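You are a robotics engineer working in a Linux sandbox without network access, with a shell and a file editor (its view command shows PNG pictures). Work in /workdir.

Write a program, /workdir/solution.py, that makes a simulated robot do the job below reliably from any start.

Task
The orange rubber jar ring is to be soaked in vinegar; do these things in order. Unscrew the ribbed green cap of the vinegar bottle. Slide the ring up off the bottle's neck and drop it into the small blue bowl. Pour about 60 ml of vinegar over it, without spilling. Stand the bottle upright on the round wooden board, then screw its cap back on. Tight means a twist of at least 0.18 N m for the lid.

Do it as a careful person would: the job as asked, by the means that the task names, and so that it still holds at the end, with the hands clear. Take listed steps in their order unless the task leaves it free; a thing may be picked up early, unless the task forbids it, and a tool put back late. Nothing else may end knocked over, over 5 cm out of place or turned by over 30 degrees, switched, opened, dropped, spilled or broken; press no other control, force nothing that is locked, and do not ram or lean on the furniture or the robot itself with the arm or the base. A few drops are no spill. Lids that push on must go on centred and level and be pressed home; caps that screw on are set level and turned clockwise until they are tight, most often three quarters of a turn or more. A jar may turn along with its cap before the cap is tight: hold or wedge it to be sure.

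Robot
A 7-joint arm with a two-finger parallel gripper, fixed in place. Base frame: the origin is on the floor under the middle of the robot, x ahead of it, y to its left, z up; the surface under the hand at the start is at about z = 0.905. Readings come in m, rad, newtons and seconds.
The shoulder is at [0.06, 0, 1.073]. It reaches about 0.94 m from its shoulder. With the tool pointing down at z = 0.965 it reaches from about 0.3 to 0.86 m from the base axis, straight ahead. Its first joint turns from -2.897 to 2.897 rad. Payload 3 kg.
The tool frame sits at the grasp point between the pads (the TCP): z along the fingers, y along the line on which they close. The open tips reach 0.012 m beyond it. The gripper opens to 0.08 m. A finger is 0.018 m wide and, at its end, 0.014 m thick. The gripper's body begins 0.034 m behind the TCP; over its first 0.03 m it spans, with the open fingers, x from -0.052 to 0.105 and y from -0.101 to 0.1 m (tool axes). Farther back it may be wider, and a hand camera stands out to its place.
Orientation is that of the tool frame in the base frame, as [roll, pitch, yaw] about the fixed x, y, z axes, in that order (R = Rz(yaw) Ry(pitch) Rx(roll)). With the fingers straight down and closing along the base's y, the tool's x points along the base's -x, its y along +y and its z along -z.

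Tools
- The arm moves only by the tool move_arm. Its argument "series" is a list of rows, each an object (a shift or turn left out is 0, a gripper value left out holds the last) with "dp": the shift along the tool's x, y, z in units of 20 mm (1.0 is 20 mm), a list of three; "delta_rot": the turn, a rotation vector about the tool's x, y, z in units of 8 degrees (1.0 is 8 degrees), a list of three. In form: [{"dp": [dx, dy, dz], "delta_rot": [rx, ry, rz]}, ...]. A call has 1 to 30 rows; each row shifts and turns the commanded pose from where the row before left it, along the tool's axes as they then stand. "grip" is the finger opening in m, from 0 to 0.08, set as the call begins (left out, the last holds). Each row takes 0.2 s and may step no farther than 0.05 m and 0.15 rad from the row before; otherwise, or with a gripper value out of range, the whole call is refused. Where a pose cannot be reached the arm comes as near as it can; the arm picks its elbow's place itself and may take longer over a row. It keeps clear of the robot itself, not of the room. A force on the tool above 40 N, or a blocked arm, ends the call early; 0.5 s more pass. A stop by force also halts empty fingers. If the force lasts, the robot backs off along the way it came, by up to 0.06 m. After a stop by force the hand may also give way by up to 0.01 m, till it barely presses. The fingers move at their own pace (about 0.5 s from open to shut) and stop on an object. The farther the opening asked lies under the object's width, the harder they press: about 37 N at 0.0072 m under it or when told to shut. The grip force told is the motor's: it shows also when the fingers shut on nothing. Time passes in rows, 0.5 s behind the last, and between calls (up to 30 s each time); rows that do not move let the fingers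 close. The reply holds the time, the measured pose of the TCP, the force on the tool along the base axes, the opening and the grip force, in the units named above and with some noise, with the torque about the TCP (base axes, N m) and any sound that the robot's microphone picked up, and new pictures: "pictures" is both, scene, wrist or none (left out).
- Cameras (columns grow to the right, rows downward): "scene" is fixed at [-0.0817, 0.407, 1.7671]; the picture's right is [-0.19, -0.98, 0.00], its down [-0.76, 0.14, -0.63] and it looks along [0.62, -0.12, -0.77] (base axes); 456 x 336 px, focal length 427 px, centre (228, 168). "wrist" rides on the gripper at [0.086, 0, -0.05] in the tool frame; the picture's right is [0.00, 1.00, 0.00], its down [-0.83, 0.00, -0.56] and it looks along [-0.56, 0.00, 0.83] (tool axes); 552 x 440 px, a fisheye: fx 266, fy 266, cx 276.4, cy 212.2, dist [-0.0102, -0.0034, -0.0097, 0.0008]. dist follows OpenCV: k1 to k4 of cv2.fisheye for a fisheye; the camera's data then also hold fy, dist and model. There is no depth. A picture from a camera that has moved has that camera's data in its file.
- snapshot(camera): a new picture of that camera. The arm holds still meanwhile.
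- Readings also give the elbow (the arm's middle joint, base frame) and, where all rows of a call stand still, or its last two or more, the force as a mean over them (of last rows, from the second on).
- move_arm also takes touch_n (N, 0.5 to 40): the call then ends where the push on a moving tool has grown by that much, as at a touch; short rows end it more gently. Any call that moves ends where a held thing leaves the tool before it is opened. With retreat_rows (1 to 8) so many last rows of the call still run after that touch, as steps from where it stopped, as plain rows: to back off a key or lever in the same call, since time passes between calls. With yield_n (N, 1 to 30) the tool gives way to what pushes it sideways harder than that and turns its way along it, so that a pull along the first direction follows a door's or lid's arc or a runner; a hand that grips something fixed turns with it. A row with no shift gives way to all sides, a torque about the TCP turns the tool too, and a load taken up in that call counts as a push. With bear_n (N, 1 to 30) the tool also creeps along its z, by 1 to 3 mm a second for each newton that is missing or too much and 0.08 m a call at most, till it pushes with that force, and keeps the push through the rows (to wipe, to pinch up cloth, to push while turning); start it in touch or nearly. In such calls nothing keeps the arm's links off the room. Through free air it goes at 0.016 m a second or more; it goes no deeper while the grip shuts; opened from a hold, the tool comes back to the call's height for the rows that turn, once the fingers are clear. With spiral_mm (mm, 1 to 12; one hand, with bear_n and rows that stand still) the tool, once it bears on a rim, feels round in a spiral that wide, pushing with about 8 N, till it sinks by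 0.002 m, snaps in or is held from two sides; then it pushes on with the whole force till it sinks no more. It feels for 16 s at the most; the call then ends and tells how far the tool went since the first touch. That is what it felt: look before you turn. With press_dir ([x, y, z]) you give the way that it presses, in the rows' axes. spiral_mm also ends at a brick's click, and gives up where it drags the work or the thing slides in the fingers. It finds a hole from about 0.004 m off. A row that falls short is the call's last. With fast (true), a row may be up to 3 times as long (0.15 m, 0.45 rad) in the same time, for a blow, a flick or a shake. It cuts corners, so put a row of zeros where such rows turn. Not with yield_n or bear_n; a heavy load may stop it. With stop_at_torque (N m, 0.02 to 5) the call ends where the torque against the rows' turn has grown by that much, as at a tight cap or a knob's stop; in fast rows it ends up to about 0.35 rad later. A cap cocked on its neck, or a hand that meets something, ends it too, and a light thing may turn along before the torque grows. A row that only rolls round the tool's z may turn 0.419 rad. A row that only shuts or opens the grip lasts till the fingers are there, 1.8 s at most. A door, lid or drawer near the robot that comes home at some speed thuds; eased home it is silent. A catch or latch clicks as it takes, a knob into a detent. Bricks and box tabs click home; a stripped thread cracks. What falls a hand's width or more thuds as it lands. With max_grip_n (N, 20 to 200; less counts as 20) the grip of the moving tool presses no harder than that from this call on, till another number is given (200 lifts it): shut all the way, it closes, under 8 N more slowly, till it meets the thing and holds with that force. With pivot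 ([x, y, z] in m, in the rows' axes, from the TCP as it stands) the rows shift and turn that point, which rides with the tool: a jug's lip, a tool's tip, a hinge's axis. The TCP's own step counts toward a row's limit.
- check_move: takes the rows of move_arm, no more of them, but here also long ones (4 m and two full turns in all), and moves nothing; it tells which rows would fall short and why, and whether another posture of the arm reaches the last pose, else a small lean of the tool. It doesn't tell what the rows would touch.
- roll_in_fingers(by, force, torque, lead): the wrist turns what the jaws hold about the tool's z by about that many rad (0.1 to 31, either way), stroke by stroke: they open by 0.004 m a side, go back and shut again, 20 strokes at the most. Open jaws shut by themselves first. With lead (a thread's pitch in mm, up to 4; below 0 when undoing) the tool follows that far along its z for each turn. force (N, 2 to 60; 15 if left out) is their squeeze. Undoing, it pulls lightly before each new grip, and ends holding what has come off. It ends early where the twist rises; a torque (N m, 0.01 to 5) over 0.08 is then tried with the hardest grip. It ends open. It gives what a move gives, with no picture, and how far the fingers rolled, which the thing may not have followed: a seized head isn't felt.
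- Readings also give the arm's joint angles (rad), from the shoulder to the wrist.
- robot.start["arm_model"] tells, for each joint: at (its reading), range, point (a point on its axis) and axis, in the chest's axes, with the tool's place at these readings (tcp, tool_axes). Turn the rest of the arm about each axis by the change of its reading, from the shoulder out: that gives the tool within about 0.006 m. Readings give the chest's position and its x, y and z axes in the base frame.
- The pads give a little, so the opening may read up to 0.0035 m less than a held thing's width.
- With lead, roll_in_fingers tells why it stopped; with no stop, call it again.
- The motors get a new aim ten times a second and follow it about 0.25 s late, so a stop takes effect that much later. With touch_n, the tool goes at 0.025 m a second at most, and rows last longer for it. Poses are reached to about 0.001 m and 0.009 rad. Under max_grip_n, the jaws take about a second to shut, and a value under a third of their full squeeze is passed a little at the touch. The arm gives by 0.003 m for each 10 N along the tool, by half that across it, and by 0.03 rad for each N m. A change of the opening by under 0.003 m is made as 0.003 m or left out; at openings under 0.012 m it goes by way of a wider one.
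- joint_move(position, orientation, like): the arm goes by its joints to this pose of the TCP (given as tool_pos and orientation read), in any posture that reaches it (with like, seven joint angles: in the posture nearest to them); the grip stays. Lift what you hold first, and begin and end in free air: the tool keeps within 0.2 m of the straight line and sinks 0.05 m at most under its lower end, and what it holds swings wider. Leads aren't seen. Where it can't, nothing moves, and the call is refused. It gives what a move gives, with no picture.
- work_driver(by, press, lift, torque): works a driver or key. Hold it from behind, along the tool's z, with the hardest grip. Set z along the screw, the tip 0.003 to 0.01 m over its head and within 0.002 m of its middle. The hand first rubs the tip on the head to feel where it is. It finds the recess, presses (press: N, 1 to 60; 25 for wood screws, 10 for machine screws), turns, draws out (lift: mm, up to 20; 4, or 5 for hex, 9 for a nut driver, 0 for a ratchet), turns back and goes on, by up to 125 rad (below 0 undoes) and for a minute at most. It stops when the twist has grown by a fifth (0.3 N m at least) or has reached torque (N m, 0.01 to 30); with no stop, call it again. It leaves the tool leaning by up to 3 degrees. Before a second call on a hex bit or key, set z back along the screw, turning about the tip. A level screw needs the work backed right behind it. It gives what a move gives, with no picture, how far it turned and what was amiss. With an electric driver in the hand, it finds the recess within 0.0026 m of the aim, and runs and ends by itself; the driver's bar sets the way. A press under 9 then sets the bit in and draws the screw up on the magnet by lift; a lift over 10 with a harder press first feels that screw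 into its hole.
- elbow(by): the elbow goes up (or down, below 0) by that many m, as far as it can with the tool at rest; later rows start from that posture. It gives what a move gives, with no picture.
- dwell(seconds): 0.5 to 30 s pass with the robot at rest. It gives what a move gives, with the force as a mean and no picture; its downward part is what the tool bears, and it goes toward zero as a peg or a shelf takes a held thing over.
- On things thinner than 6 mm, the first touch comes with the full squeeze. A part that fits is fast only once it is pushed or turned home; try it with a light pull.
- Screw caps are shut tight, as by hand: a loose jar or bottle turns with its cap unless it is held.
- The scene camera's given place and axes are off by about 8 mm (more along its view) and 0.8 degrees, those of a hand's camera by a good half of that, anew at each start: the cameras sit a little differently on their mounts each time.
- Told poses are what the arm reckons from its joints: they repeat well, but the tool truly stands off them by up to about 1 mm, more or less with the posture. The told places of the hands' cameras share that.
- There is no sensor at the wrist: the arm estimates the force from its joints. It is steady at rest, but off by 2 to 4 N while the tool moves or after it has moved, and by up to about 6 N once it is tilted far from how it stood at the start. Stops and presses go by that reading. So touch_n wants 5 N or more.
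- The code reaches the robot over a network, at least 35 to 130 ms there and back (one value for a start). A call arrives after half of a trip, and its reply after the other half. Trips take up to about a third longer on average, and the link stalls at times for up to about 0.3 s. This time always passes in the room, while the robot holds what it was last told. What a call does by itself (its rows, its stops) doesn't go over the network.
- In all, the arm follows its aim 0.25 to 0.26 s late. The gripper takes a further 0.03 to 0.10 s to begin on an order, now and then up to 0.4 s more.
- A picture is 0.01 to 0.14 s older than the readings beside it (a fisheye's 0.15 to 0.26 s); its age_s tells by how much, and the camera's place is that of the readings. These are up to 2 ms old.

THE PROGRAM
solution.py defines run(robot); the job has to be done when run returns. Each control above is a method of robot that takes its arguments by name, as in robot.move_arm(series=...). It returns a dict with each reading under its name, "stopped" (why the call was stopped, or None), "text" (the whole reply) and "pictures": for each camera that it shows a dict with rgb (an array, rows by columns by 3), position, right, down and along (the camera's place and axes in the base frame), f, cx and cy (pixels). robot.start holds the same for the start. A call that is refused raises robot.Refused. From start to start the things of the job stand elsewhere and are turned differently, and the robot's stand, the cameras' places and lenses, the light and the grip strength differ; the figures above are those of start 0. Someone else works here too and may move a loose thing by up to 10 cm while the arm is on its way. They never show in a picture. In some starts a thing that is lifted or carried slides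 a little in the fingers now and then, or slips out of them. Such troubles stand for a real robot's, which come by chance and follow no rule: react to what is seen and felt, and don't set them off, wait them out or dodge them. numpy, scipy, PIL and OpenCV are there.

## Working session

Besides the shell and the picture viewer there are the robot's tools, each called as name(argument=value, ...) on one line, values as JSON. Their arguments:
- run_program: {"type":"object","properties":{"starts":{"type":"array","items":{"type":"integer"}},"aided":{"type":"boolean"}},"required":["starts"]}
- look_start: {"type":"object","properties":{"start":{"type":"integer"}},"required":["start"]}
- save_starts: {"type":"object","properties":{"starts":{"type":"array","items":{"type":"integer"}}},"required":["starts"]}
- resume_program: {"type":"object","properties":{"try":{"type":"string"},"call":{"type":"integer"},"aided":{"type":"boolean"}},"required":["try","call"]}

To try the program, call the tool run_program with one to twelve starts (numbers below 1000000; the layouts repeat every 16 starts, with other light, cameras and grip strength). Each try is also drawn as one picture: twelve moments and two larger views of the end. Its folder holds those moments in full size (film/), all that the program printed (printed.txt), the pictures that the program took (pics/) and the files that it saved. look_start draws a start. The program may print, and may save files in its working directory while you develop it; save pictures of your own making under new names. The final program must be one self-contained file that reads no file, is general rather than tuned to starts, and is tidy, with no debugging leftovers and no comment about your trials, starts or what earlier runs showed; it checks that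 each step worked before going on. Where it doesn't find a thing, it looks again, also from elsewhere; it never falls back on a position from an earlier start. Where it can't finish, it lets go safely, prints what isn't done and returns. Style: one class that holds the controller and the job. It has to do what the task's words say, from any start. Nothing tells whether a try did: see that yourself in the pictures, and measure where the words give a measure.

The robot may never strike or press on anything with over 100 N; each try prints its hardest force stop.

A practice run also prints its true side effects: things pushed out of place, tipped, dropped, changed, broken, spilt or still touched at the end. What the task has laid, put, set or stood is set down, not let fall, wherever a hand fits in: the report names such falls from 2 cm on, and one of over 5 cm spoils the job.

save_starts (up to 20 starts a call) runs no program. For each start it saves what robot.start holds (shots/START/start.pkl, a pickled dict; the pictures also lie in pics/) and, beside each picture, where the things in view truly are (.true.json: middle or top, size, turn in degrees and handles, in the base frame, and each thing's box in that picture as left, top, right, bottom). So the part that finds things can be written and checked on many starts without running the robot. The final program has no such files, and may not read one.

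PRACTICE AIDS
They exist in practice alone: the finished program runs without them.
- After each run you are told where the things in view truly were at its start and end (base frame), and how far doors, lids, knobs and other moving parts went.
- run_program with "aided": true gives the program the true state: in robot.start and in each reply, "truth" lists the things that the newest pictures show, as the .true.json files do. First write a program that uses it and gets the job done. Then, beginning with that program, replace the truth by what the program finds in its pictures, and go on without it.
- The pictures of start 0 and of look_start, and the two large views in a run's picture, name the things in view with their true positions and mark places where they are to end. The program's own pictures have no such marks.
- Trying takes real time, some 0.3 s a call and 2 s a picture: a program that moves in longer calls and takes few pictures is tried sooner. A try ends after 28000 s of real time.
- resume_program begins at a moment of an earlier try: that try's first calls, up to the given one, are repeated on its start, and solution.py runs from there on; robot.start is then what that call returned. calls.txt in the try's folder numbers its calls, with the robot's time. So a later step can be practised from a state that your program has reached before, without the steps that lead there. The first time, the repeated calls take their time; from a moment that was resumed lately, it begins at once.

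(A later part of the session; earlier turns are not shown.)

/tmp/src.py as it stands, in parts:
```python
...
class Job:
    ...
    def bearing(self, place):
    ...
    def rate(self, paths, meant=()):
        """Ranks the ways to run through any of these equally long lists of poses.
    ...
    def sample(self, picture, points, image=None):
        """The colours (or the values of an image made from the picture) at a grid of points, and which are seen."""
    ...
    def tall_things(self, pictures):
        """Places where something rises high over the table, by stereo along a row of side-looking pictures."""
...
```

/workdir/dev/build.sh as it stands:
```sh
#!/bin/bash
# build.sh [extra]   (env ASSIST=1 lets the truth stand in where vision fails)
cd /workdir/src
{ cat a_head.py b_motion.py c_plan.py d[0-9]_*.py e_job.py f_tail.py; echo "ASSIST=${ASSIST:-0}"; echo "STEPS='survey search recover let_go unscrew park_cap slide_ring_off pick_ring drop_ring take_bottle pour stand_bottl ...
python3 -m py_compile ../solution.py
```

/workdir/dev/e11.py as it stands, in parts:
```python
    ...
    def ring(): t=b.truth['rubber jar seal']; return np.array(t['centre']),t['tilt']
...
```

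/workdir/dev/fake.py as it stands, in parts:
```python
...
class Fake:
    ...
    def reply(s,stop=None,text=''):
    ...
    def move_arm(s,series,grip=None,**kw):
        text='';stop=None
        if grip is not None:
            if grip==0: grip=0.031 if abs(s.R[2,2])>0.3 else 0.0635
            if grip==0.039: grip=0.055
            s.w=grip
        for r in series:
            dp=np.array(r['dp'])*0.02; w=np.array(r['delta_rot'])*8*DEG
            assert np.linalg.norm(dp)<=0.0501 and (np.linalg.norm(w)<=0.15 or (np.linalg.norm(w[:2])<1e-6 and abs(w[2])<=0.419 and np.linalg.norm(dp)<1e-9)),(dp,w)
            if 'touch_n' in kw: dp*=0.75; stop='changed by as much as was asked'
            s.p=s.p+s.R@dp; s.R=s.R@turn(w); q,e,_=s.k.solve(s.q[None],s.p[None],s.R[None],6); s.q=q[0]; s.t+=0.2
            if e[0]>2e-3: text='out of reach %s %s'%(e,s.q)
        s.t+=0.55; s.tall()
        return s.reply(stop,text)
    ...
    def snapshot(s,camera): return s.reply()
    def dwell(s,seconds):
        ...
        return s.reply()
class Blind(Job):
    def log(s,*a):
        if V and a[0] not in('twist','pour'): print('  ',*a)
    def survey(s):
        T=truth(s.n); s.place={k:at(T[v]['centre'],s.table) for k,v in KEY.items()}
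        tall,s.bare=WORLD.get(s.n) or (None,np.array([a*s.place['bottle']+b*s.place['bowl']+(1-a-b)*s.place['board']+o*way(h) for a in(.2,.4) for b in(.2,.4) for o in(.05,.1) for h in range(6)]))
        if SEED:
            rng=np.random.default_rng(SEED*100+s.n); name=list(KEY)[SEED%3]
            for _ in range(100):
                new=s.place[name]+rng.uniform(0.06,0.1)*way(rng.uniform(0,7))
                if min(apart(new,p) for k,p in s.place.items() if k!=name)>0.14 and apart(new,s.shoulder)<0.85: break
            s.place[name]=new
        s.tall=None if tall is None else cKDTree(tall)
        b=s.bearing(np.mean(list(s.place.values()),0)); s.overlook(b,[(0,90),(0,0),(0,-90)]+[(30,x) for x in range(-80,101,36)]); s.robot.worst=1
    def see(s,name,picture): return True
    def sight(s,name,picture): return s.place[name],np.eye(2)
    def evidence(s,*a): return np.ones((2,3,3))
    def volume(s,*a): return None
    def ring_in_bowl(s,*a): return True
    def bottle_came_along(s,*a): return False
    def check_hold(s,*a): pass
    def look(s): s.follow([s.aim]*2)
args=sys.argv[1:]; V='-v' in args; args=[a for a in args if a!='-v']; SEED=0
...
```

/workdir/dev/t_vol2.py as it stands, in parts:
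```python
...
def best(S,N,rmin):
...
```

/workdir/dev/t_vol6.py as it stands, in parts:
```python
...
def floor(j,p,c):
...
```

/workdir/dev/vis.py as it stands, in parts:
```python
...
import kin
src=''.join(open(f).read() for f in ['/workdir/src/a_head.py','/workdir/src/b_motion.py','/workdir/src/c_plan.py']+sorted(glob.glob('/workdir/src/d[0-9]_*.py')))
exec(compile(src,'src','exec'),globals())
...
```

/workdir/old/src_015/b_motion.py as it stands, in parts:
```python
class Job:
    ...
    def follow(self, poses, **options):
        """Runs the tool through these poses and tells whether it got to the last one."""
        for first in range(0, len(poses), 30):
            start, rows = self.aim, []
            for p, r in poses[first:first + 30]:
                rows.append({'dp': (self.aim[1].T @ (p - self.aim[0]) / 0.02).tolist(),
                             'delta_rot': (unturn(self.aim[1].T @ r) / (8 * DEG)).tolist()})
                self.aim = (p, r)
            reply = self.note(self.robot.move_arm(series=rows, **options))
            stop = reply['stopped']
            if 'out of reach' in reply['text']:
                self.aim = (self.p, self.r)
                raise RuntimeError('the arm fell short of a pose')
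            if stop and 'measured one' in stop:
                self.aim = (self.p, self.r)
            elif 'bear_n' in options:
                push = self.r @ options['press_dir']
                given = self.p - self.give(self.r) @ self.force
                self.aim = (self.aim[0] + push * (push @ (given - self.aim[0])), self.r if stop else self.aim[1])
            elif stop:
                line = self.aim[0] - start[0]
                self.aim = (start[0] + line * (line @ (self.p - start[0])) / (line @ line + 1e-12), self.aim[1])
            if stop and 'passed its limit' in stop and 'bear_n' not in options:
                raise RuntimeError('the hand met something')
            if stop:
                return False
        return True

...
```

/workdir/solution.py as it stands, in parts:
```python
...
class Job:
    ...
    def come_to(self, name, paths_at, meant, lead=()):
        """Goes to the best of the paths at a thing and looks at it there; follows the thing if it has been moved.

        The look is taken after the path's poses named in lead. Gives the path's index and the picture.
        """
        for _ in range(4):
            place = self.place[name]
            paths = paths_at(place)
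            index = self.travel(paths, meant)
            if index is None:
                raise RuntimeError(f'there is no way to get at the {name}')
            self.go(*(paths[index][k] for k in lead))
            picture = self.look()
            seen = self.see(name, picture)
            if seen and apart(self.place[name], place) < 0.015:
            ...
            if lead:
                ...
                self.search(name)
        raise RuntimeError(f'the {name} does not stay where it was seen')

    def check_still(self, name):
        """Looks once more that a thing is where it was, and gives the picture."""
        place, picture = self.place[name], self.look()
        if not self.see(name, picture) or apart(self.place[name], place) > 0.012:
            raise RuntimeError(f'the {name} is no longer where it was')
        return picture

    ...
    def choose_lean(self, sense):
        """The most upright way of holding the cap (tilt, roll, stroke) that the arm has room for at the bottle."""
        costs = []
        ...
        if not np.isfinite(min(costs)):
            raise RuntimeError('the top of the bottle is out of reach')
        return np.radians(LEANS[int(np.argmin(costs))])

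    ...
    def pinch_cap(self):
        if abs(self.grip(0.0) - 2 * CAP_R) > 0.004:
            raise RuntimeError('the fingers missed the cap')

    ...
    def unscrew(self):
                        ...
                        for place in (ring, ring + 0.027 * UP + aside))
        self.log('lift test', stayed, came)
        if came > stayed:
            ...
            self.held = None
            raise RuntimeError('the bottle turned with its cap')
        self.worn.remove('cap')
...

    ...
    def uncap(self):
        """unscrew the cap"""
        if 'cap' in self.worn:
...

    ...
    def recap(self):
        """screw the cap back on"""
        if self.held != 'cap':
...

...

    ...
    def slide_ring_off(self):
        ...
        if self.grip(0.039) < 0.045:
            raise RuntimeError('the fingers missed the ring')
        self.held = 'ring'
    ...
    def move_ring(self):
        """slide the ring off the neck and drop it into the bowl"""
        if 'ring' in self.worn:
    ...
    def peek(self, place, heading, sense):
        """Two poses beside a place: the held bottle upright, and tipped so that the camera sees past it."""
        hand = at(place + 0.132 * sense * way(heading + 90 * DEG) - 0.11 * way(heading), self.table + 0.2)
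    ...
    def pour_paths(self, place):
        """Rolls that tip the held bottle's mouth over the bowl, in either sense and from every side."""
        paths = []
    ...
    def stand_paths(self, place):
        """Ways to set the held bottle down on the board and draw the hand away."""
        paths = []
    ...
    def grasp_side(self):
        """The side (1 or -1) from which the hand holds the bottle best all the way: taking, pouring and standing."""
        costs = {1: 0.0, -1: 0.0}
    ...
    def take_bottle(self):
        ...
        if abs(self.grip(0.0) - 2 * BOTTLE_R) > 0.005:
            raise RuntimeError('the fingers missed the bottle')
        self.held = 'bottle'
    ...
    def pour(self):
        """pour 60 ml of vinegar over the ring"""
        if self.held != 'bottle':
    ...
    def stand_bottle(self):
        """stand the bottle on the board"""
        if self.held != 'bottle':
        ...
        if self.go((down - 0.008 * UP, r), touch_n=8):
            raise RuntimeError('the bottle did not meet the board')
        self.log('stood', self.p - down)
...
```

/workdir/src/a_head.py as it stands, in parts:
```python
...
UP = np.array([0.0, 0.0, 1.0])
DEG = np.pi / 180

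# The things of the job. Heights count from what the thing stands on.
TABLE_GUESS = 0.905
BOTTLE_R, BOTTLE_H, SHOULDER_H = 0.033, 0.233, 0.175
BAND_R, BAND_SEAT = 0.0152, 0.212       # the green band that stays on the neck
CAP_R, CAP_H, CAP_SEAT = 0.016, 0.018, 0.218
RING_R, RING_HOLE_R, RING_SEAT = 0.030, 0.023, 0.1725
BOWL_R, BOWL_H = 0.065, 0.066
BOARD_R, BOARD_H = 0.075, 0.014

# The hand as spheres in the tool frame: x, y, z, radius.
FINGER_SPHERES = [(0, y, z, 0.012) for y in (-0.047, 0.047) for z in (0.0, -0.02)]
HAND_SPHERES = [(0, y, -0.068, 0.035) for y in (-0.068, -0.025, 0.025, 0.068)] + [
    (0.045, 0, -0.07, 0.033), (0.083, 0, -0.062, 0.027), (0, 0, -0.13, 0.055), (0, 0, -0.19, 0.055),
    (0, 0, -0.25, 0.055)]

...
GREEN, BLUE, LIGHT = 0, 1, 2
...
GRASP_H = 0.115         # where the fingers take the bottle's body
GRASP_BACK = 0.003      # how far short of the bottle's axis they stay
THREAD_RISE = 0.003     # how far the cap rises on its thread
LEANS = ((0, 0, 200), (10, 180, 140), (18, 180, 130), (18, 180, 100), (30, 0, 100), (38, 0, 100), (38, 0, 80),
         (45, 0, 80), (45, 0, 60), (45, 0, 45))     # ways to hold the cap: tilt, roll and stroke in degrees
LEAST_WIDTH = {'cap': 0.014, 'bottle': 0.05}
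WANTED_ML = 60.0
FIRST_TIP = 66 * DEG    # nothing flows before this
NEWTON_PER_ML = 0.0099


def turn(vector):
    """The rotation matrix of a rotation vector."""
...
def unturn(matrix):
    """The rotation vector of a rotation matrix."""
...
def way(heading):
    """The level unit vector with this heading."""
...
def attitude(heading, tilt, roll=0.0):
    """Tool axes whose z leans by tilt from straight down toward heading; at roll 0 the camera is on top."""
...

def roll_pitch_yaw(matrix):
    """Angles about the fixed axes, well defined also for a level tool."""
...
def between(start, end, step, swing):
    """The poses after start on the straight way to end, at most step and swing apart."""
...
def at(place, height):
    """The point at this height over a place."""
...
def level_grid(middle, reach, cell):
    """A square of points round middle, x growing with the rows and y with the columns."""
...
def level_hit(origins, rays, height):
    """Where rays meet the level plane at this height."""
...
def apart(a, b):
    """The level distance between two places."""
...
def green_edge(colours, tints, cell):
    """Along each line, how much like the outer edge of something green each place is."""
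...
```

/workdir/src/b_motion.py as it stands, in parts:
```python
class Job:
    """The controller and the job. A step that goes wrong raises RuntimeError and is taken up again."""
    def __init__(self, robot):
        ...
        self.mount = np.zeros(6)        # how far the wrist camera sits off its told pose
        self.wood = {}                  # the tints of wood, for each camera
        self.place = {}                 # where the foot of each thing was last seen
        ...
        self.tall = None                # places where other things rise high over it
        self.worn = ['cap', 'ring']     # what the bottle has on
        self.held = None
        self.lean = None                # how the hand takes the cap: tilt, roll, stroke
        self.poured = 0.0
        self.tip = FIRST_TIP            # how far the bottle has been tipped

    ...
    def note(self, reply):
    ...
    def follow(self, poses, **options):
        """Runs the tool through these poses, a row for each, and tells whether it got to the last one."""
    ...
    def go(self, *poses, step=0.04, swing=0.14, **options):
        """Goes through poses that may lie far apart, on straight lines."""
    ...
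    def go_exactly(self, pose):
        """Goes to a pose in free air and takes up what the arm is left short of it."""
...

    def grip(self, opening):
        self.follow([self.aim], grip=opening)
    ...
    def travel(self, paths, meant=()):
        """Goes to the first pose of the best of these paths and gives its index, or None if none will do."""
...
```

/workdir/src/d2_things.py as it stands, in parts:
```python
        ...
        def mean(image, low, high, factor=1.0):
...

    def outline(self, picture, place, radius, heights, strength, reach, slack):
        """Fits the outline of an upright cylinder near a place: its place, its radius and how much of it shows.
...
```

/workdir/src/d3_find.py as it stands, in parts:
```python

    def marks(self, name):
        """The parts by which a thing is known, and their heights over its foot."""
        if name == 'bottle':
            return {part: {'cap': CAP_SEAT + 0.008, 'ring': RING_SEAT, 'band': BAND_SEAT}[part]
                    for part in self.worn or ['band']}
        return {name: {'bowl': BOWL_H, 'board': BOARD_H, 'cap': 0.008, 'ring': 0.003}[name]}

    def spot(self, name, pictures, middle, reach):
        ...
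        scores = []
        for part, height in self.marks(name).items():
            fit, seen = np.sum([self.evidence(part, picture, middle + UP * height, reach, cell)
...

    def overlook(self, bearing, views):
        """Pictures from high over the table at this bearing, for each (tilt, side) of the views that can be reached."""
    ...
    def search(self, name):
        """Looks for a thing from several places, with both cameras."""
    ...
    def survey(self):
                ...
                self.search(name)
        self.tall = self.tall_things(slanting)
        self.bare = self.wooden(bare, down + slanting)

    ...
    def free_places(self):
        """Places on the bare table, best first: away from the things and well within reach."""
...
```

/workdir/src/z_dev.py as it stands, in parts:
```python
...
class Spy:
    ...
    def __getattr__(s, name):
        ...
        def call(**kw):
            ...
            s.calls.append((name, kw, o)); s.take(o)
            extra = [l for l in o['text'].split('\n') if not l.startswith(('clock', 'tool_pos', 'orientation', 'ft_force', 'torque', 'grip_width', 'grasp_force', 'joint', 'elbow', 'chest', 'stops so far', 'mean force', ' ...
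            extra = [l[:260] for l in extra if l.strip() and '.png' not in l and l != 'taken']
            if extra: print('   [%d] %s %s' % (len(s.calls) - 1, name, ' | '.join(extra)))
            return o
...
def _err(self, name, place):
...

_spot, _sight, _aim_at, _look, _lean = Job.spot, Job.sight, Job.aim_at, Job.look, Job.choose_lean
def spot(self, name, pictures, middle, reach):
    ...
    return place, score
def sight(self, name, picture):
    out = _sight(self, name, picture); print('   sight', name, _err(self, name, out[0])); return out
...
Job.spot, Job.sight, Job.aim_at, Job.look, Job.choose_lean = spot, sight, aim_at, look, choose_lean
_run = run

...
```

View /tmp/m.png

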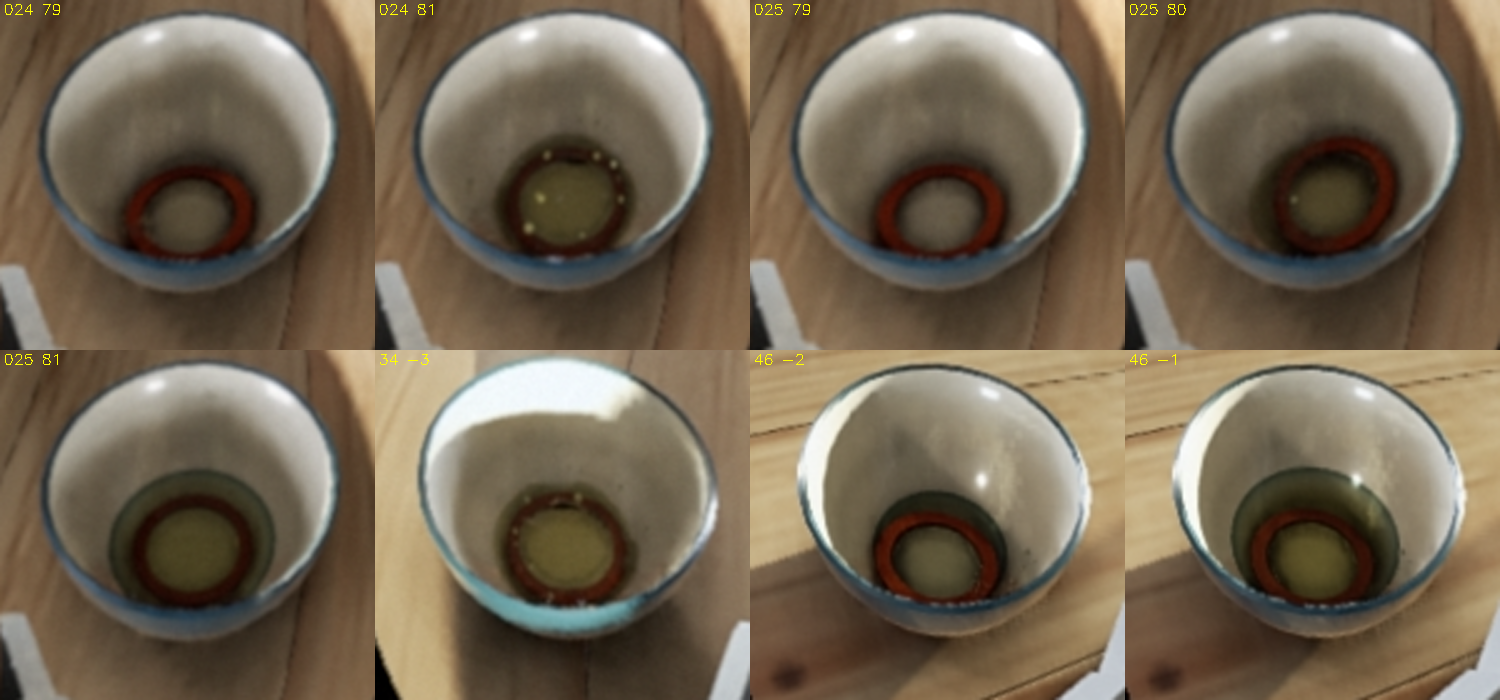

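```bash
cd /workdir; cp -r src old/src_016; python3 - <<'E'
import re
def sub(path, old, new, count=1):
    s=open(path).read(); assert old in s,(path,old); open(path,'w').write(s.replace(old,new,count))
A='src/a_head.py'
sub(A,"BAND_R, BAND_SEAT = 0.0152, 0.212 ","BAND_R, BAND_SEAT = 0.0152, 0.216 ")
sub(A,'''BOARD_R, BOARD_H = 0.075, 0.014
''','''BOARD_R, BOARD_H = 0.075, 0.014

# Vinegar in the bowl: its amount in ml, the radius and height of its edge, and how much it yellows the bowl's floor.
FILLS = np.array([(0, 0.0, 0.009, 0.0), (3, 0.026, 0.012, 0.07), (15, 0.0345, 0.0166, 0.22), (35, 0.0404, 0.0212, 0.33),
                  (58, 0.0441, 0.0255, 0.43), (74, 0.0464, 0.0281, 0.5), (98, 0.049, 0.0315, 0.59),
                  (141, 0.0518, 0.0371, 0.75)]).T
''')
sub(A,'''THREAD_RISE = 0.003     # how far the cap rises on its thread
''','''RING_GRIP = 0.0375      # the opening that holds the ring once it gives
THREAD_RISE = 0.003     # how far the cap rises on its thread
HARD, GENTLE = 33.5, 12.0   # presses on the cap in N; the hard one keeps the bottle's foot from turning
STIFFNESS = 4500.0      # N per m, no less than the arm's
''')
sub(A,'''FIRST_TIP = 66 * DEG    # nothing flows before this
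NEWTON_PER_ML = 0.0099
''','''READY_TIP, FIRST_TIP, LAST_TIP = 60 * DEG, 69 * DEG, 97 * DEG   # the brim-full bottle begins to run after the second
''')
B='src/b_motion.py'
sub(B,'''        self.wood = {}  ''','''        self.scene_error = np.zeros(3)  # how far off the scene camera sees things on the table
        self.wood = {}  ''')
sub(B,'''        self.worn = ['cap', 'ring']     # what the bottle has on
        self.held = None
        self.lean = None                # how the hand takes the cap: tilt, roll, stroke
        self.poured = 0.0
''','''        self.marks = ('cap', 'ring')    # the parts by which the bottle is known now
        self.held = None
        self.lean = None                # how the hand takes the cap: tilt, roll, stroke
        self.swung = 0.0                # how much of the stroke is used up
        self.ring_off = False
        self.dry_tint = None            # the tint of the bowl's floor before the pour
''')
sub(B,'''    def grip(self, opening):''','''    def lower(self, depth, newtons=6):
        """Goes slowly down, this far at most, and tells whether it ended at a touch."""
        return not self.shift(-depth * UP, touch_n=newtons)

    def grip(self, opening):''')
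D='src/d3_find.py'
sub(D,'''    def marks(self, name):
        """The parts by which a thing is known, and their heights over its foot."""
        if name == 'bottle':
            return {part: {'cap': CAP_SEAT + 0.008, 'ring': RING_SEAT, 'band': BAND_SEAT}[part]
                    for part in self.worn or ['band']}
''','''    def parts(self, name):
        """The parts by which a thing is known, and their heights over its foot."""
        if name == 'bottle':
            return {part: {'cap': CAP_SEAT + 0.008, 'ring': RING_SEAT, 'band': BAND_SEAT}[part] for part in self.marks}
''')
sub(D,"self.marks(name).items()","self.parts(name).items()")
s=open(D).read(); a=s.index('    def sight('); b=s.index('    def overlook(')
s=s[:a]+'''    def seems_moved(self, name):
        """Whether the scene camera shows a thing away from its place."""
        expected = self.place[name] + self.scene_error
        place, score = self.spot(name, [self.robot.snapshot(camera='scene')['pictures']['scene']], expected, 0.13)
        return score >= 1 and apart(place, expected) > 0.02

    def sight(self, name, picture):
        """Where the axis of the cap, or of the bare neck, stands by its outline."""
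        if name == 'cap':
            radius, heights = CAP_R, (0.0, CAP_H)
        elif 'cap' in self.marks:
            radius, heights = CAP_R, (BAND_SEAT - 0.0015, CAP_SEAT + CAP_H - 0.0015)
        else:
            radius, heights = BAND_R, (BAND_SEAT - 0.002, BAND_SEAT + 0.0015)
        place = self.place[name]
        for reach in (0.008, 0.003):
            place = self.outline(picture, place, radius, heights, reach)
        return place

    def fix_axis(self, name, pictures):
        """Fixes that axis from pictures taken alike from several sides. The camera's error turns with the hand, so it
        is solved for too: the unknowns are x, y and the errors along and across the view."""
        rows, values = [[0, 0, 0.12, 0], [0, 0, 0, 0.5]], [0, 0]
        for picture in pictures:
            place = self.sight(name, picture)
            along = (place - self.eye(picture)[0])[:2] / apart(place, self.eye(picture)[0])
            across = np.array([-along[1], along[0]])
            rows += [0.5 * np.append(along, [1, 0]), np.append(across, [0, 1])]
            values += [0.5 * along @ place[:2], across @ place[:2]]
        self.place[name] = at(np.linalg.lstsq(rows, values, rcond=None)[0], self.place[name][2])

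    def in_sight(self, picture, points, image):
        """The values of an image at points inside the bowl, and which of them show through its mouth."""
        values, seen = self.sample(picture, points, image)
        eye, rim = self.eye(picture)[0], self.place['bowl'] + UP * BOWL_H
        return values, seen & (np.linalg.norm(level_hit(eye, points - eye, rim[2]) - rim, axis=2) < BOWL_R - 0.005)

    def floor_tint(self, picture):
        """How blue the bowl's floor looks where the ring does not lie on it."""
        tints, seen = self.in_sight(picture, level_grid(self.place['bowl'] + 0.013 * UP, 0.02, 0.001), self.tints(picture))
        seen &= cv2.dilate(np.uint8(tints[..., GREEN] < -0.1), np.ones((5, 5))) == 0
        if seen.sum() < 50:
            raise RuntimeError('the floor of the bowl does not show')
        return np.median(tints[seen, BLUE])

    def amount_by_edge(self, picture):
        """How many ml the edge of the vinegar in the bowl tells, or None where no clear edge shows beyond the ring."""
        amounts = np.arange(26, 141)
        radii, heights = (np.interp(amounts, FILLS[0], row)[:, None, None] for row in FILLS[1:3])
        (inner, seen), (outer, _) = (
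            self.in_sight(picture, self.place['bowl'] + UP * heights + OUTWARD * (radii + side), self.tints(picture))
            for side in (-0.0012, 0.0012))
        score = (np.tanh((outer - inner)[..., LIGHT] / 0.25) * seen).sum(1) / (seen.sum(1) + 10)
        weight = np.maximum(score - 0.85 * score.max(), 0) * (np.abs(amounts - amounts[score.argmax()]) < 12)
        return weight @ amounts / weight.sum() if score.max() > 0.5 else None

'''+s[b:]
s=s.replace('''        self.tall = self.tall_things(slanting)
''','''        self.scene_error = np.median([place - self.place[name] for name, (place, _) in zip(names, guesses)], axis=0)
        self.scene_error[2] = 0.0
        self.tall = self.tall_things(slanting)
''')
open(D,'w').write(s)
T='src/d2_things.py'
s=open(T).read(); a=s.index('    def outline(')
s=s[:a]+'''    def outline(self, picture, place, radius, heights, reach):
        """Where near a place the outline of an upright green cylinder between these heights fits best."""
        facing = OUTWARD @ (self.eye(picture)[0] - place) > radius
        cell, slack = reach / 14, 0.001
        offsets = np.arange(-1.5 * reach - slack - 8 * cell, 1.5 * reach + slack + 8 * cell, cell)
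        points = place + UP * np.where(facing, *heights)[:, None, None] + OUTWARD[:, None] * (radius + offsets)[:, None]
        colours, seen = self.sample(picture, points)
        edges = green_edge(colours, self.sample(picture, points, self.tints(picture))[0], cell) * seen
        shifts = level_grid(np.zeros(3), reach, cell).reshape(-1, 3)
        growths = np.linspace(-slack, slack, 2 * int(slack / cell) + 1)
        index = np.rint(((shifts @ OUTWARD.T)[:, None] + growths[:, None] - offsets[0]) / cell).astype(int)
        score = edges[np.arange(len(OUTWARD)), index].mean(2)
        weight = np.maximum(score - 0.9 * score.max(), 1e-12).sum(1)
        return place + weight @ shifts / weight.sum()
'''
open(T,'w').write(s)
sub(A,'''DEG = np.pi / 180
''','''DEG = np.pi / 180
OUTWARD = np.array([[np.cos(k * 5 * DEG), np.sin(k * 5 * DEG), 0.0] for k in range(72)])
''')
E
cat > src/e_job.py <<'E'

    # ------------------------------------------------------------------ coming to things

    def come_to(self, name, paths_at, meant, lead=()):
        """Goes to the best of the paths at a thing and looks at it there; follows the thing if it has been moved.

        The look is taken after the path's poses named in lead. Gives the path's index and the picture.
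        """
        for _ in range(4):
            place = self.place[name]
            paths = paths_at(place)
            index = self.travel(paths, meant)
            if index is None:
                raise RuntimeError(f'there is no way to get at the {name}')
            self.go(*(paths[index][k] for k in lead))
            picture = self.look()
            seen = self.see(name, picture)
            if seen and apart(self.place[name], place) < 0.015:
                return index, picture
            if lead:
                self.go(paths[index][0])
            if not seen:
                self.search(name)
        raise RuntimeError(f'the {name} does not stay where it was seen')

    def check_still(self, name):
        """Looks once more that a thing is where it was, and gives the picture."""
        place, picture = self.place[name], self.look()
        if not self.see(name, picture) or apart(self.place[name], place) > 0.012:
            raise RuntimeError(f'the {name} is no longer where it was')
        return picture

    def close_in(self, name, peek, *poses):
        """Goes from the peek through poses where the bottle hides a thing; goes back to look if it seems moved."""
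        self.go(*poses, step=0.03)
        if self.seems_moved(name):
            self.go(*poses[-2::-1], peek, step=0.03)
            self.check_still(name)
            self.go(*poses, step=0.03)

    def side_headings(self, place, sides=(1, -1)):
        return self.bearing(place) + np.radians([side * angle for side in sides for angle in range(20, 121, 10)])

    def side_paths(self, place, height, sides=(1, -1)):
        """Ways of the level hand down along the bottle, in to its axis at this height, and up again."""
        stations = ((0.03, 0.31), (0.015, 0.26), (0.015, 0.205), (0.015, height), (GRASP_BACK, height),
                    (GRASP_BACK, height + 0.1))
        return [[(place + UP * rise - back * way(heading), attitude(heading, 90 * DEG)) for back, rise in stations]
                for heading in self.side_headings(place, sides)]

    def come_over(self, height, sides=(1, -1)):
        """Brings the open, level hand over the bottle. Gives the index of the side path and the picture."""
        self.grip(0.08)
        return self.come_to('bottle', lambda place: self.side_paths(place, height, sides), ('bottle',))

    def come_down(self, index, height, sides=(1, -1)):
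        """Follows a side path until the open fingers stand on either side of the bottle, looking as it goes."""
        for station in (1, 2, 3):
            p, r = self.side_paths(self.place['bottle'], height, sides)[index][station]
            self.go((at(p, self.aim[0][2]), r))
            if self.lower(self.aim[0][2] - p[2], 8):
                raise RuntimeError('the hand met something beside the bottle')
            if station < 3:
                self.check_still('bottle')
        self.go_exactly(self.side_paths(self.place['bottle'], height, sides)[index][4])

    def put_down(self):
        """Sets what the hand holds on a free place of the table and draws the hand away."""
        name = self.held
        tilt, roll = self.lean[:2] if name == 'cap' else (90 * DEG * (name == 'bottle'), 0.0)
        height = GRASP_H if name == 'bottle' else cap_hold(tilt)
        for place in self.free_places():
            paths = [[(place + UP * (height + rise), attitude(heading, tilt, roll)) for rise in (0.07, 0.02, 0.0)]
                     for heading in np.radians(range(-180, 180, 15))]
            index = self.travel(paths, ('table',))
            if index is not None:
                break
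        else:
            raise RuntimeError(f'there is no free place for the {name}')
        self.go(paths[index][1], step=0.02)
        self.lower(0.035)
        self.log('put down', self.p - paths[index][2][0])
        self.shift(0.001 * UP)
        self.held, self.place[name] = None, at(self.p, self.table)
        self.withdraw()

    def withdraw(self):
        """Opens the fingers and draws them back and up."""
        self.grip(min(0.08, self.width + 0.008))
        self.grip(0.08)
        self.shift(-0.015 * self.r[:, 2])
        self.shift(0.05 * UP - 0.04 * at(self.r[:, 2], 0.0), step=0.025)

    # ------------------------------------------------------------------ the cap

    def cap_paths(self, seat, lean, sense):
        """Ways to a cap whose lower edge is at seat: a swing above it to see it from three sides, the way down, and
        a stroke about its axis, counter-clockwise for sense 1. On the table (sense 0) there is no stroke."""
        tilt, roll, stroke = lean
        centre = seat + UP * cap_hold(tilt)
        swing = sense * stroke or 80 * DEG
        paths = []
        for middle in self.bearing(seat) + np.radians(range(-40, 41, 5) if tilt and sense else range(-180, 180, 15)):
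            headings = middle + swing * np.linspace(-0.5, 0.5, 9)
            rs = [attitude(heading, tilt, roll) for heading in headings]
            hovers = [(centre + 0.06 * UP - 0.05 * np.sin(tilt) * way(heading), r) for heading, r in zip(headings, rs)]
            paths.append(hovers[::-2] + [(centre + 0.03 * UP, rs[0])] + [(centre, r) for r in rs[:9 if sense else 1]])
        return paths

    def choose_lean(self, sense):
        """The most upright way of holding the cap (tilt, roll, stroke) that the arm has room for at the bottle."""
        costs = []
        for lean in np.radians(LEANS):
            ranked = self.rate(self.cap_paths(self.place['bottle'] + UP * CAP_SEAT, lean, sense), ('bottle',))
            costs.append(ranked[0][0] if ranked else np.inf)
            if costs[-1] < 1.25:
                break
        if not np.isfinite(min(costs)):
            raise RuntimeError('the top of the bottle is out of reach')
        return np.radians(LEANS[int(np.argmin(costs))])

    def aim_at(self, name, sense):
        """Fixes the axis of the cap, or of the neck, and comes close over it. Gives the pose that holds the cap there."""
        def paths_at(place):
            return self.cap_paths(place + UP * (CAP_SEAT if name == 'bottle' else 0.0), self.lean, sense)

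        index, picture = self.come_to(name, paths_at, (name, 'table'))
        path, pictures = paths_at(self.place[name])[index], [picture]
        for hovers in (path[1:3], path[3:5]):
            self.go(*hovers)
            pictures.append(self.check_still(name))
        self.fix_axis(name, pictures)
        path = paths_at(self.place[name])[index]
        self.go_exactly(path[5])
        return path[6]

    def pinch_cap(self, pose):
        self.go_exactly(pose)
        self.swung = 0.0
        if abs(self.grip(0.0) - 2 * CAP_R) > 0.004:
            raise RuntimeError('the fingers missed the cap')

    def take_cap(self, name, sense):
        """Pinches the cap, which is on the bottle or stands by itself, for turning it in this sense."""
        self.grip(0.08)
        self.lean = self.choose_lean(sense)
        self.pinch_cap(self.aim_at(name, sense if name == 'bottle' else 0))

    def press(self, newtons, angle=0.0):
        """Turns the hand about the bottle's axis, while it moves so as to stay on that axis and press down this hard."""
        p, r = self.aim
        move = at(0.5 * (self.place['bottle'] - self.p), (self.reply['ft_force'][2] - newtons) / STIFFNESS)
        self.go((p + move, turn(UP * angle) @ r), swing=0.1)

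    def unload(self):
        self.go((self.p, self.aim[1]))

    def regrip(self, sense, rise):
        """Lets go of the cap, swings back by a stroke and pinches the cap anew, so much over its tight height."""
        tilt, _, stroke = self.lean
        self.unload()
        self.grip(0.06)
        self.place['bottle'] = at(self.p, self.place['bottle'][2])
        hold, r, pictures = UP * (CAP_SEAT + cap_hold(tilt) + rise), self.aim[1], []
        for share in (0.0, 0.5, 1.0):
            self.go((self.place['bottle'] + hold, turn(-sense * UP * stroke * share) @ r))
            pictures.append(self.look())
        self.fix_axis('bottle', pictures)
        self.pinch_cap((self.place['bottle'] + hold, self.aim[1]))

    def twist(self, sense, newtons, enough):
        """Turns the pinched cap under a press, stroke by stroke, until enough(angle, rise, twists felt) holds.

        The press makes the bottle's foot grip what it stands on. Gives the cap's rise and the twists.
        """
        stroke = self.lean[2]
        part = stroke / np.ceil(stroke / (35 * DEG))
        rise, twists = 0.0, []
        while not enough(len(twists) * part, rise, twists):
            if self.swung > stroke - part / 2:
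                self.regrip(sense, 0.001 if newtons == HARD else THREAD_RISE)
            for _ in range(8):
                if abs(self.reply['ft_force'][2] - newtons) > 3:
                    self.press(newtons)
            height = self.p[2]
            self.press(newtons, sense * part)
            self.swung += part
            rise += self.p[2] - height
            twists.append(-sense * np.dot(self.reply['torque'], self.r[:, 2]) / self.r[2, 2])
            self.log('twist', len(twists) * part / DEG, 'rise', rise * 1000, twists[-1], (self.p - self.place['bottle'])[:2] * 1000)
        return rise, twists

    def unscrew(self):
        self.take_cap('bottle', 1)
        self.twist(1, HARD, lambda angle, rise, _: angle > (130 if rise > 0.0009 else 395) * DEG)
        self.twist(1, GENTLE, lambda angle, *_: angle > 260 * DEG)
        self.unload()
        foot = at(self.p, self.place['bottle'][2])
        self.shift(0.03 * UP, step=0.006)
        aside = 0.015 * self.r[:, 1]
        self.shift(aside)
        picture = self.look()
        stayed, came = (self.evidence('ring', picture, foot + UP * RING_SEAT + shift, 0.004, 0.001)[0].max()
                        for shift in (0.0, 0.027 * UP + aside))
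        self.log('lift test', stayed, came)
        if came > stayed:
            self.shift(-aside)
            raise RuntimeError('the bottle turned with its cap')
        self.held, self.marks, self.place['bottle'] = 'cap', ('band',), foot
        self.shift(0.03 * UP - 0.04 * way(self.bearing(self.p)))

    def uncap(self):
        if 'cap' in self.marks:
            self.unscrew()
        if self.held == 'cap':
            self.put_down()
        if not self.see('cap', self.look()):
            self.search('cap')

    def seat_cap(self):
        """Lowers the held cap over the neck. Where it meets the lip instead, it tries close by in a widening spiral."""
        centre, r = self.aim_at('bottle', -1)
        self.go((centre + 0.022 * UP, r))
        for k in range(36):
            self.go_exactly((at(centre + 0.0006 * np.sqrt(k) * way(2.4 * k), self.aim[0][2]), r))
            self.lower(self.aim[0][2] - centre[2] + 0.006)
            self.log('touched', k, (self.p - centre) * 1000)
            if self.p[2] < centre[2] + 0.009:
                self.held, self.marks, self.swung = None, ('cap',), 0.0
                self.place['bottle'] = at(self.p, self.place['bottle'][2])
                del self.place['cap']
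                return
            self.shift(0.003 * UP)
        raise RuntimeError('the cap does not go over the neck')

    def recap(self):
        if 'cap' in self.marks:
            self.take_cap('bottle', -1)
        else:
            if self.held != 'cap':
                self.take_cap('cap', -1)
                self.held = 'cap'
                self.shift(0.07 * UP, step=0.02)
            self.seat_cap()

        def tight(twists):
            return np.mean(twists[-3:]) > np.mean(free + twists[:3]) + 0.14

        first_rise, free = self.twist(-1, GENTLE, lambda angle, *_: angle > 95 * DEG)
        rise, twists = self.twist(-1, HARD, lambda angle, _, twists: angle > 295 * DEG and tight(twists) or angle > 595 * DEG)
        self.unload()
        self.place['bottle'] = at(self.p, self.place['bottle'][2])
        self.withdraw()
        self.log('tight', tight(twists), first_rise * 1000, rise * 1000)
        if not tight(twists) and first_rise + rise > -THREAD_RISE / 2:
            raise RuntimeError('the cap neither sank nor grew tight')
        self.check_still('bottle')

    # ------------------------------------------------------------------ the ring

    def shows_ring(self, picture, place):
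        return self.spot('ring', [picture], place, 0.025)[1] >= 1

    def fetch_ring(self):
        """Slides the ring up off the neck, or picks it up from where it has fallen."""
        height = RING_SEAT - 0.004
        index, picture = self.come_over(height)
        if not self.shows_ring(picture, self.place['bottle'] + UP * height):
            self.pick_ring()
            return
        self.come_down(index, height)
        if self.grip(RING_GRIP) < 0.045:
            raise RuntimeError('the fingers missed the ring')
        self.held, self.ring_off = 'ring', True
        self.shift(0.035 * UP, step=0.01)
        # The ring gives as it leaves the neck; lifted slowly there, it would slide out before the fingers follow.
        top = (self.aim[0] + 0.085 * UP, self.aim[1])
        if not self.go(top, step=0.028):
            self.go(top)

    def pick_ring(self):
        def paths_at(place):
            return [[(place + UP * height, attitude(heading, 0.0)) for height in (0.15, 0.04, 0.013)]
                    for heading in np.radians(range(-180, 180, 15))]

        self.ring_off = True
        self.search('ring')
        index, _ = self.come_to('ring', paths_at, ('table',))
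        self.go(paths_at(self.place['ring'])[index][1])
        self.lower(0.035)
        self.shift(0.001 * UP)
        self.held = 'ring'
        self.grip(RING_GRIP)
        self.shift(0.11 * UP, step=0.02)

    def drop_paths(self, place):
        """Ways to a look down into the bowl, and from there to just over its rim."""
        return [[(place + back * way(heading) + UP * height, attitude(heading, 45 * DEG))
                 for back, height in ((-0.03, 0.22), (0.0, 0.15), (0.008, 0.085))]
                for heading in np.radians(range(-180, 180, 15))]

    def drop_ring(self):
        index, _ = self.come_to('bowl', self.drop_paths, ('bowl',))
        hover, above, low = self.drop_paths(self.place['bowl'])[index]
        self.go(above, low, step=0.025)
        self.check_still('bowl')
        self.held = None
        self.grip(0.07)
        self.go(above, hover, grip=0.08)

    def ring_in_bowl(self):
        _, picture = self.come_to('bowl', self.drop_paths, ('bowl',))
        return self.shows_ring(picture, self.place['bowl'] + 0.01 * UP)

    def move_ring(self):
        if self.held != 'ring':
            if self.ring_off and self.ring_in_bowl():
                return
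            self.fetch_ring()
            squeezes = [self.note(self.robot.dwell(seconds=0.5))['grasp_force'] for _ in range(3)]
            self.log('ring up', squeezes)
            if max(squeezes) < 0.6:
                self.held = None
                raise RuntimeError('the ring did not come along')
        self.drop_ring()
        if not self.ring_in_bowl():
            raise RuntimeError('the ring is not in the bowl')

    # ------------------------------------------------------------------ the bottle

    def peek(self, place, heading, sense):
        """Two poses beside a place: the held bottle upright, and tipped so that the camera sees past it."""
        hand = at(place + 0.132 * sense * way(heading + 90 * DEG) - 0.11 * way(heading), self.table + 0.2)
        return [(hand, attitude(heading, 90 * DEG, sense * tip * DEG)) for tip in (0, 30)]

    def pour_paths(self, place):
        """Rolls that tip the held bottle's mouth over the bowl, in either sense and from every side."""
        paths = []
        for sense, heading in itertools.product((1, -1), self.side_headings(place)):
            hand = at(place + 0.132 * sense * way(heading + 90 * DEG) - GRASP_BACK * way(heading), self.table + 0.125)
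            paths.append(self.peek(place, heading, sense) + [
                (hand + UP * rise, attitude(heading, 90 * DEG, sense * tip))
                for tip, rise in ((35 * DEG, 0.04), (READY_TIP, 0.0), (80 * DEG, 0.0), (LAST_TIP, 0.0))])
        return paths

    def stand_paths(self, place):
        """Ways to set the held bottle down on the board and draw the hand away."""
        paths = []
        for sense, heading in itertools.product((1, -1), self.side_headings(place)):
            stations = ((0.0, 0.07), (0.0, 0.025), (0.0, 0.0), (0.055, 0.05), (0.055, 0.18))
            paths.append(self.peek(place, heading, sense) + [
                (place + UP * (BOARD_H + GRASP_H + rise) - (GRASP_BACK + back) * way(heading), attitude(heading, 90 * DEG))
                for back, rise in stations])
        return paths

    def grasp_side(self):
        """The side (1 or -1) from which the hand holds the bottle best all the way: taking, pouring and standing."""
        costs = {1: 0.0, -1: 0.0}
        for paths, meant, self.held in ((self.pour_paths(self.place['bowl']), ('bowl',), 'bottle'),
                                        (self.stand_paths(self.place['board']), ('board', 'table'), 'bottle'),
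                                        (self.side_paths(self.place['bottle'], GRASP_H), ('bottle',), None)):
            ranked = self.rate(paths, meant)
            for side in costs:
                costs[side] += min([cost for cost, _, q, _ in ranked if side * q[4] > 0.5], default=100.0)
        return min(costs, key=costs.get)

    def take_bottle(self):
        sides = (self.grasp_side(),)
        index, _ = self.come_over(GRASP_H, sides)
        self.come_down(index, GRASP_H, sides)
        if abs(self.grip(0.0) - 2 * BOTTLE_R) > 0.005:
            raise RuntimeError('the fingers missed the bottle')
        self.held = 'bottle'
        self.shift(0.08 * UP, step=0.016)

    def measure(self, picture):
        """How many ml the bowl holds, and whether that is sure. The tint tells it roughly until an edge shows."""
        tint = self.floor_tint(picture)
        if self.dry_tint is None:
            self.dry_tint = tint
        rough = np.interp(self.dry_tint - tint, FILLS[3], FILLS[0])
        amount = self.amount_by_edge(picture) if rough > 15 else None
        if amount is None and rough > 20:
            self.note(self.robot.dwell(seconds=4))
            amount = self.amount_by_edge(self.check_still('bowl'))
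        self.log('measured', self.tip / DEG, 'tint', self.dry_tint - tint, rough, 'edge', amount)
        return (rough, False) if amount is None else (amount, True)

    def pour(self):
        """Tips the bottle farther each time and lets it run out to its lip, and looks into the bowl in between."""
        if self.held != 'bottle':
            self.take_bottle()
        index, picture = self.come_to('bowl', self.pour_paths, ('bowl',), lead=(1,))
        while True:
            upright, peek, near, (hand, r), further, _ = self.pour_paths(self.place['bowl'])[index]
            amount, sure = self.measure(picture)
            if amount > WANTED_ML - 5:
                break
            ml_per_degree = np.interp(self.tip / DEG, (73, 81), (14, 23))
            tip = self.tip + max(0.3, (WANTED_ML - 10 * (not sure) - amount) / ml_per_degree) * DEG
            if tip > LAST_TIP:
                raise RuntimeError('no more vinegar comes')
            self.close_in('bowl', peek, near, (hand, r))
            sense = np.sign(unturn(r.T @ further[1])[2])
            for angle in (tip - 6 * DEG, tip):
                self.go((hand, r @ turn([0, 0, sense * (angle - READY_TIP)])))
            self.note(self.robot.dwell(seconds=9))
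            self.tip = max(self.tip + 0.1 * DEG, np.arccos(self.r[2, 0]))
            self.go((hand, r))
            self.go(near, peek, step=0.03)
            picture = self.check_still('bowl')
        print(f'The bowl holds about {amount:.0f} ml.')
        self.go(upright)

    def stand_bottle(self):
        if self.held != 'bottle':
            self.take_bottle()
        index, _ = self.come_to('board', self.stand_paths, ('board', 'table'), lead=(1,))
        upright, peek, above, low, down, _, away = self.stand_paths(self.place['board'])[index]
        self.close_in('board', peek, upright, above, low)
        if not self.lower(0.033, 8):
            raise RuntimeError('the bottle did not meet the board')
        self.log('stood', self.p - down[0])
        self.held, self.place['bottle'] = None, self.place['board'] + UP * BOARD_H
        self.withdraw()
        self.go(away)
        picture = self.check_still('bottle')
        self.see('board', picture)
        if apart(self.place['bottle'], self.place['board']) > BOARD_R - BOTTLE_R:
            raise RuntimeError('the bottle stands at the edge of the board')

    # ------------------------------------------------------------------ the job

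    def recover(self):
        """Brings the hand into free air after a step went wrong, with what it still holds and the bottle upright."""
        self.note(self.robot.dwell(seconds=0.5))
        if self.held in LEAST_WIDTH and self.width < LEAST_WIDTH[self.held]:
            self.held, self.place[self.held] = None, at(self.p, self.table)
        if self.held == 'bottle':
            heading = np.arctan2(self.r[1, 2], self.r[0, 2])
            self.go((at(self.p, max(self.p[2], self.table + 0.2)), attitude(heading, 90 * DEG)))
        elif self.held:
            self.shift(0.04 * UP)
        else:
            self.unload()
            if self.width > LEAST_WIDTH['cap'] and self.reply['grasp_force'] > 15:
                self.lower(0.07)
            self.withdraw()

    def let_go(self):
        """Leaves the hand empty and clear of things."""
        self.recover()
        if self.held:
            self.put_down()

    def attempt(self, step, tries):
        """Does a step, and takes it up again where it goes wrong. Tells whether it got done."""
        for k in range(tries):
            try:
                if k:
                    self.recover()
                step()
                return True
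            except (RuntimeError, self.robot.Refused) as trouble:
                print(f'Trouble: {trouble}.')
                self.aim = (self.p, self.r)
        return False

    def work(self):
        steps = [('find the things', self.survey),
                 ('unscrew the cap', self.uncap),
                 ('slide the ring off the neck and drop it into the bowl', self.move_ring),
                 ('pour 60 ml of vinegar over the ring', self.pour),
                 ('stand the bottle on the board', self.stand_bottle),
                 ('screw the cap back on', self.recap)]
        for k, (_, step) in enumerate(steps):
            if not self.attempt(step, 6):
                self.attempt(self.let_go, 2)
                print('Not done: ' + '; '.join(words for words, _ in steps[k:]) + '.')
                return
        print('The job is done.')
E
python3 - <<'E'
def sub(path, old, new, count=1):
    s=open(path).read(); assert old in s,(path,old); open(path,'w').write(s.replace(old,new,count))
sub('/workdir/src/a_head.py','''def roll_pitch_yaw(''','''def cap_hold(tilt):
    """How high over the cap's lower edge a hand of this tilt takes it, so that the fingertips stay above that edge."""
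    return 0.012 * np.cos(tilt) + 0.009 * np.sin(tilt) + 0.0025


def roll_pitch_yaw(''')
Z='/workdir/src/z_dev.py'
s=open(Z).read(); a=s.index('_spot, _sight'); b=s.index('_run = run')
s=s[:a]+'''_spot, _sight, _fix, _look, _lean = Job.spot, Job.sight, Job.fix_axis, Job.look, Job.choose_lean
def spot(self, name, pictures, middle, reach):
    place, score = _spot(self, name, pictures, middle, reach)
    print('   [%d] spot %s %s n%d reach %.3f score %.2f err %s' % (len(self.robot.calls) - 1, name, 'w' if 'hand' in pictures[0] else 'SCENE', len(pictures), reach, score, _err(self, name, place)), place)
    return place, score
def sight(self, name, picture):
    out = _sight(self, name, picture); print('   sight', name, _err(self, 'cap' if 'cap' in self.marks else name, out)); return out
def fix_axis(self, name, pictures):
    _fix(self, name, pictures); print('   aimed', name, _err(self, 'cap' if 'cap' in self.marks else name, self.place[name]))
def look(self):
    import sys
    out = _look(self)
    state = {k: (dict(v) if isinstance(v, dict) else v) for k, v in vars(self).items() if k in 'mount table scene_error place wood marks held lean swung ring_off dry_tint tip bare tall'.split()}
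    self.robot.notes.append(dict(state, call=len(self.robot.calls) - 1, by=[sys._getframe(k).f_code.co_name for k in (1, 2, 3)]))
    return out
def choose_lean(self, sense):
    out = _lean(self, sense); print('   lean', np.degrees(out)); return out
Job.spot, Job.sight, Job.fix_axis, Job.look, Job.choose_lean = spot, sight, fix_axis, look, choose_lean
'''+s[b:]
s=s.replace("            if extra: print(","            extra = [l for l in extra if 'as much as was asked' not in l]\n            if extra: print(")
open(Z,'w').write(s)
sub('/workdir/dev/build.sh',"STEPS='survey search recover let_go unscrew park_cap slide_ring_off pick_ring drop_ring take_bottle pour stand_bottle fetch_cap recap'","STEPS='survey search recover let_go unscrew put_down fetch_ring pick_ring drop_ring ring_in_bowl take_bottle pour stand_bottle take_cap seat_cap recap'")
F='/workdir/dev/fake.py'
s=open(F).read()
a=s.index('    def sight(s'); b=s.index("    def look(s)")
s=s[:a]+'''    def fix_axis(s,name,pictures): pass
    def evidence(s,*a): return np.ones((2,3,3))
    def shows_ring(s,*a): return True
    def seems_moved(s,*a): return False
    def measure(s,*a): return max(0,(s.tip/DEG-84)*22),True
    def lower(s,depth,newtons=6):
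        import sys
        hit=sys._getframe(1).f_code.co_name!='come_down'
        s.shift(-(depth-0.009*hit)*UP); return hit
    def press(s,newtons,angle=0.0):
        s.go((s.aim[0]+UP*angle*0.0006,turn(UP*angle)@s.aim[1]),swing=0.1); s.reply['ft_force']=[0,0,newtons]
'''+s[b:]
s=s.replace("if grip==0.039: grip=0.055","if grip==RING_GRIP: grip=0.055").replace("            if 'touch_n' in kw: dp*=0.75; stop='changed by as much as was asked'\n","")
s=s.replace("class Blind(Job):","_print=print\ndef print(*a,**k):\n    if not str(a[0]).startswith('The bowl'): _print(*a,**k)\nclass Blind(Job):")
open(F,'w').write(s)
E
cd dev; (python3 fake.py 0 1 2 3 4 5 6 7 > /tmp/f0.txt 2>&1 &  python3 fake.py 8 9 10 11 12 13 14 15 > /tmp/f1.txt 2>&1; wait); cat /tmp/f0.txt /tmp/f1.txt
```

```text
0 ok 412 cpu 4.5 [ 10. 180. 140.] [  0.   0. 200.] tall 0.114
1 ok 403 cpu 4.0 [  0.   0. 200.] [  0.   0. 200.] tall 1.000
2 ok 426 cpu 4.6 [  0.   0. 200.] [ 18. 180. 100.] tall 0.123
3 ok 488 cpu 4.8 [38.  0. 80.] [38.  0. 80.] tall 0.076
4 ok 425 cpu 4.1 [  0.   0. 200.] [ 10. 180. 140.] tall 1.000
5 ok 399 cpu 4.2 [  0.   0. 200.] [  0.   0. 200.] tall 0.103
6 ok 471 cpu 4.7 [ 18. 180. 130.] [38.  0. 80.] tall 0.102
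7 ok 423 cpu 4.3 [  0.   0. 200.] [ 18. 180. 130.] tall 0.050
8 ok 400 cpu 4.4 [  0.   0. 200.] [  0.   0. 200.] tall 0.196
9 ok 425 cpu 4.5 [  0.   0. 200.] [ 10. 180. 140.] tall 0.101
10 ok 456 cpu 4.9 [45.  0. 80.] [ 10. 180. 140.] tall 0.094
11 ok 400 cpu 4.4 [  0.   0. 200.] [  0.   0. 200.] tall 0.100
12 ok 415 cpu 4.1 [  0.   0. 200.] [  0.   0. 200.] tall 1.000
13 ok 400 cpu 4.2 [  0.   0. 200.] [  0.   0. 200.] tall 0.126
14 ok 411 cpu 4.0 [  0.   0. 200.] [  0.   0. 200.] tall 1.000
15 ok 406 cpu 4.5 [  0.   0. 200.] [  0.   0. 200.] tall 0.097
```

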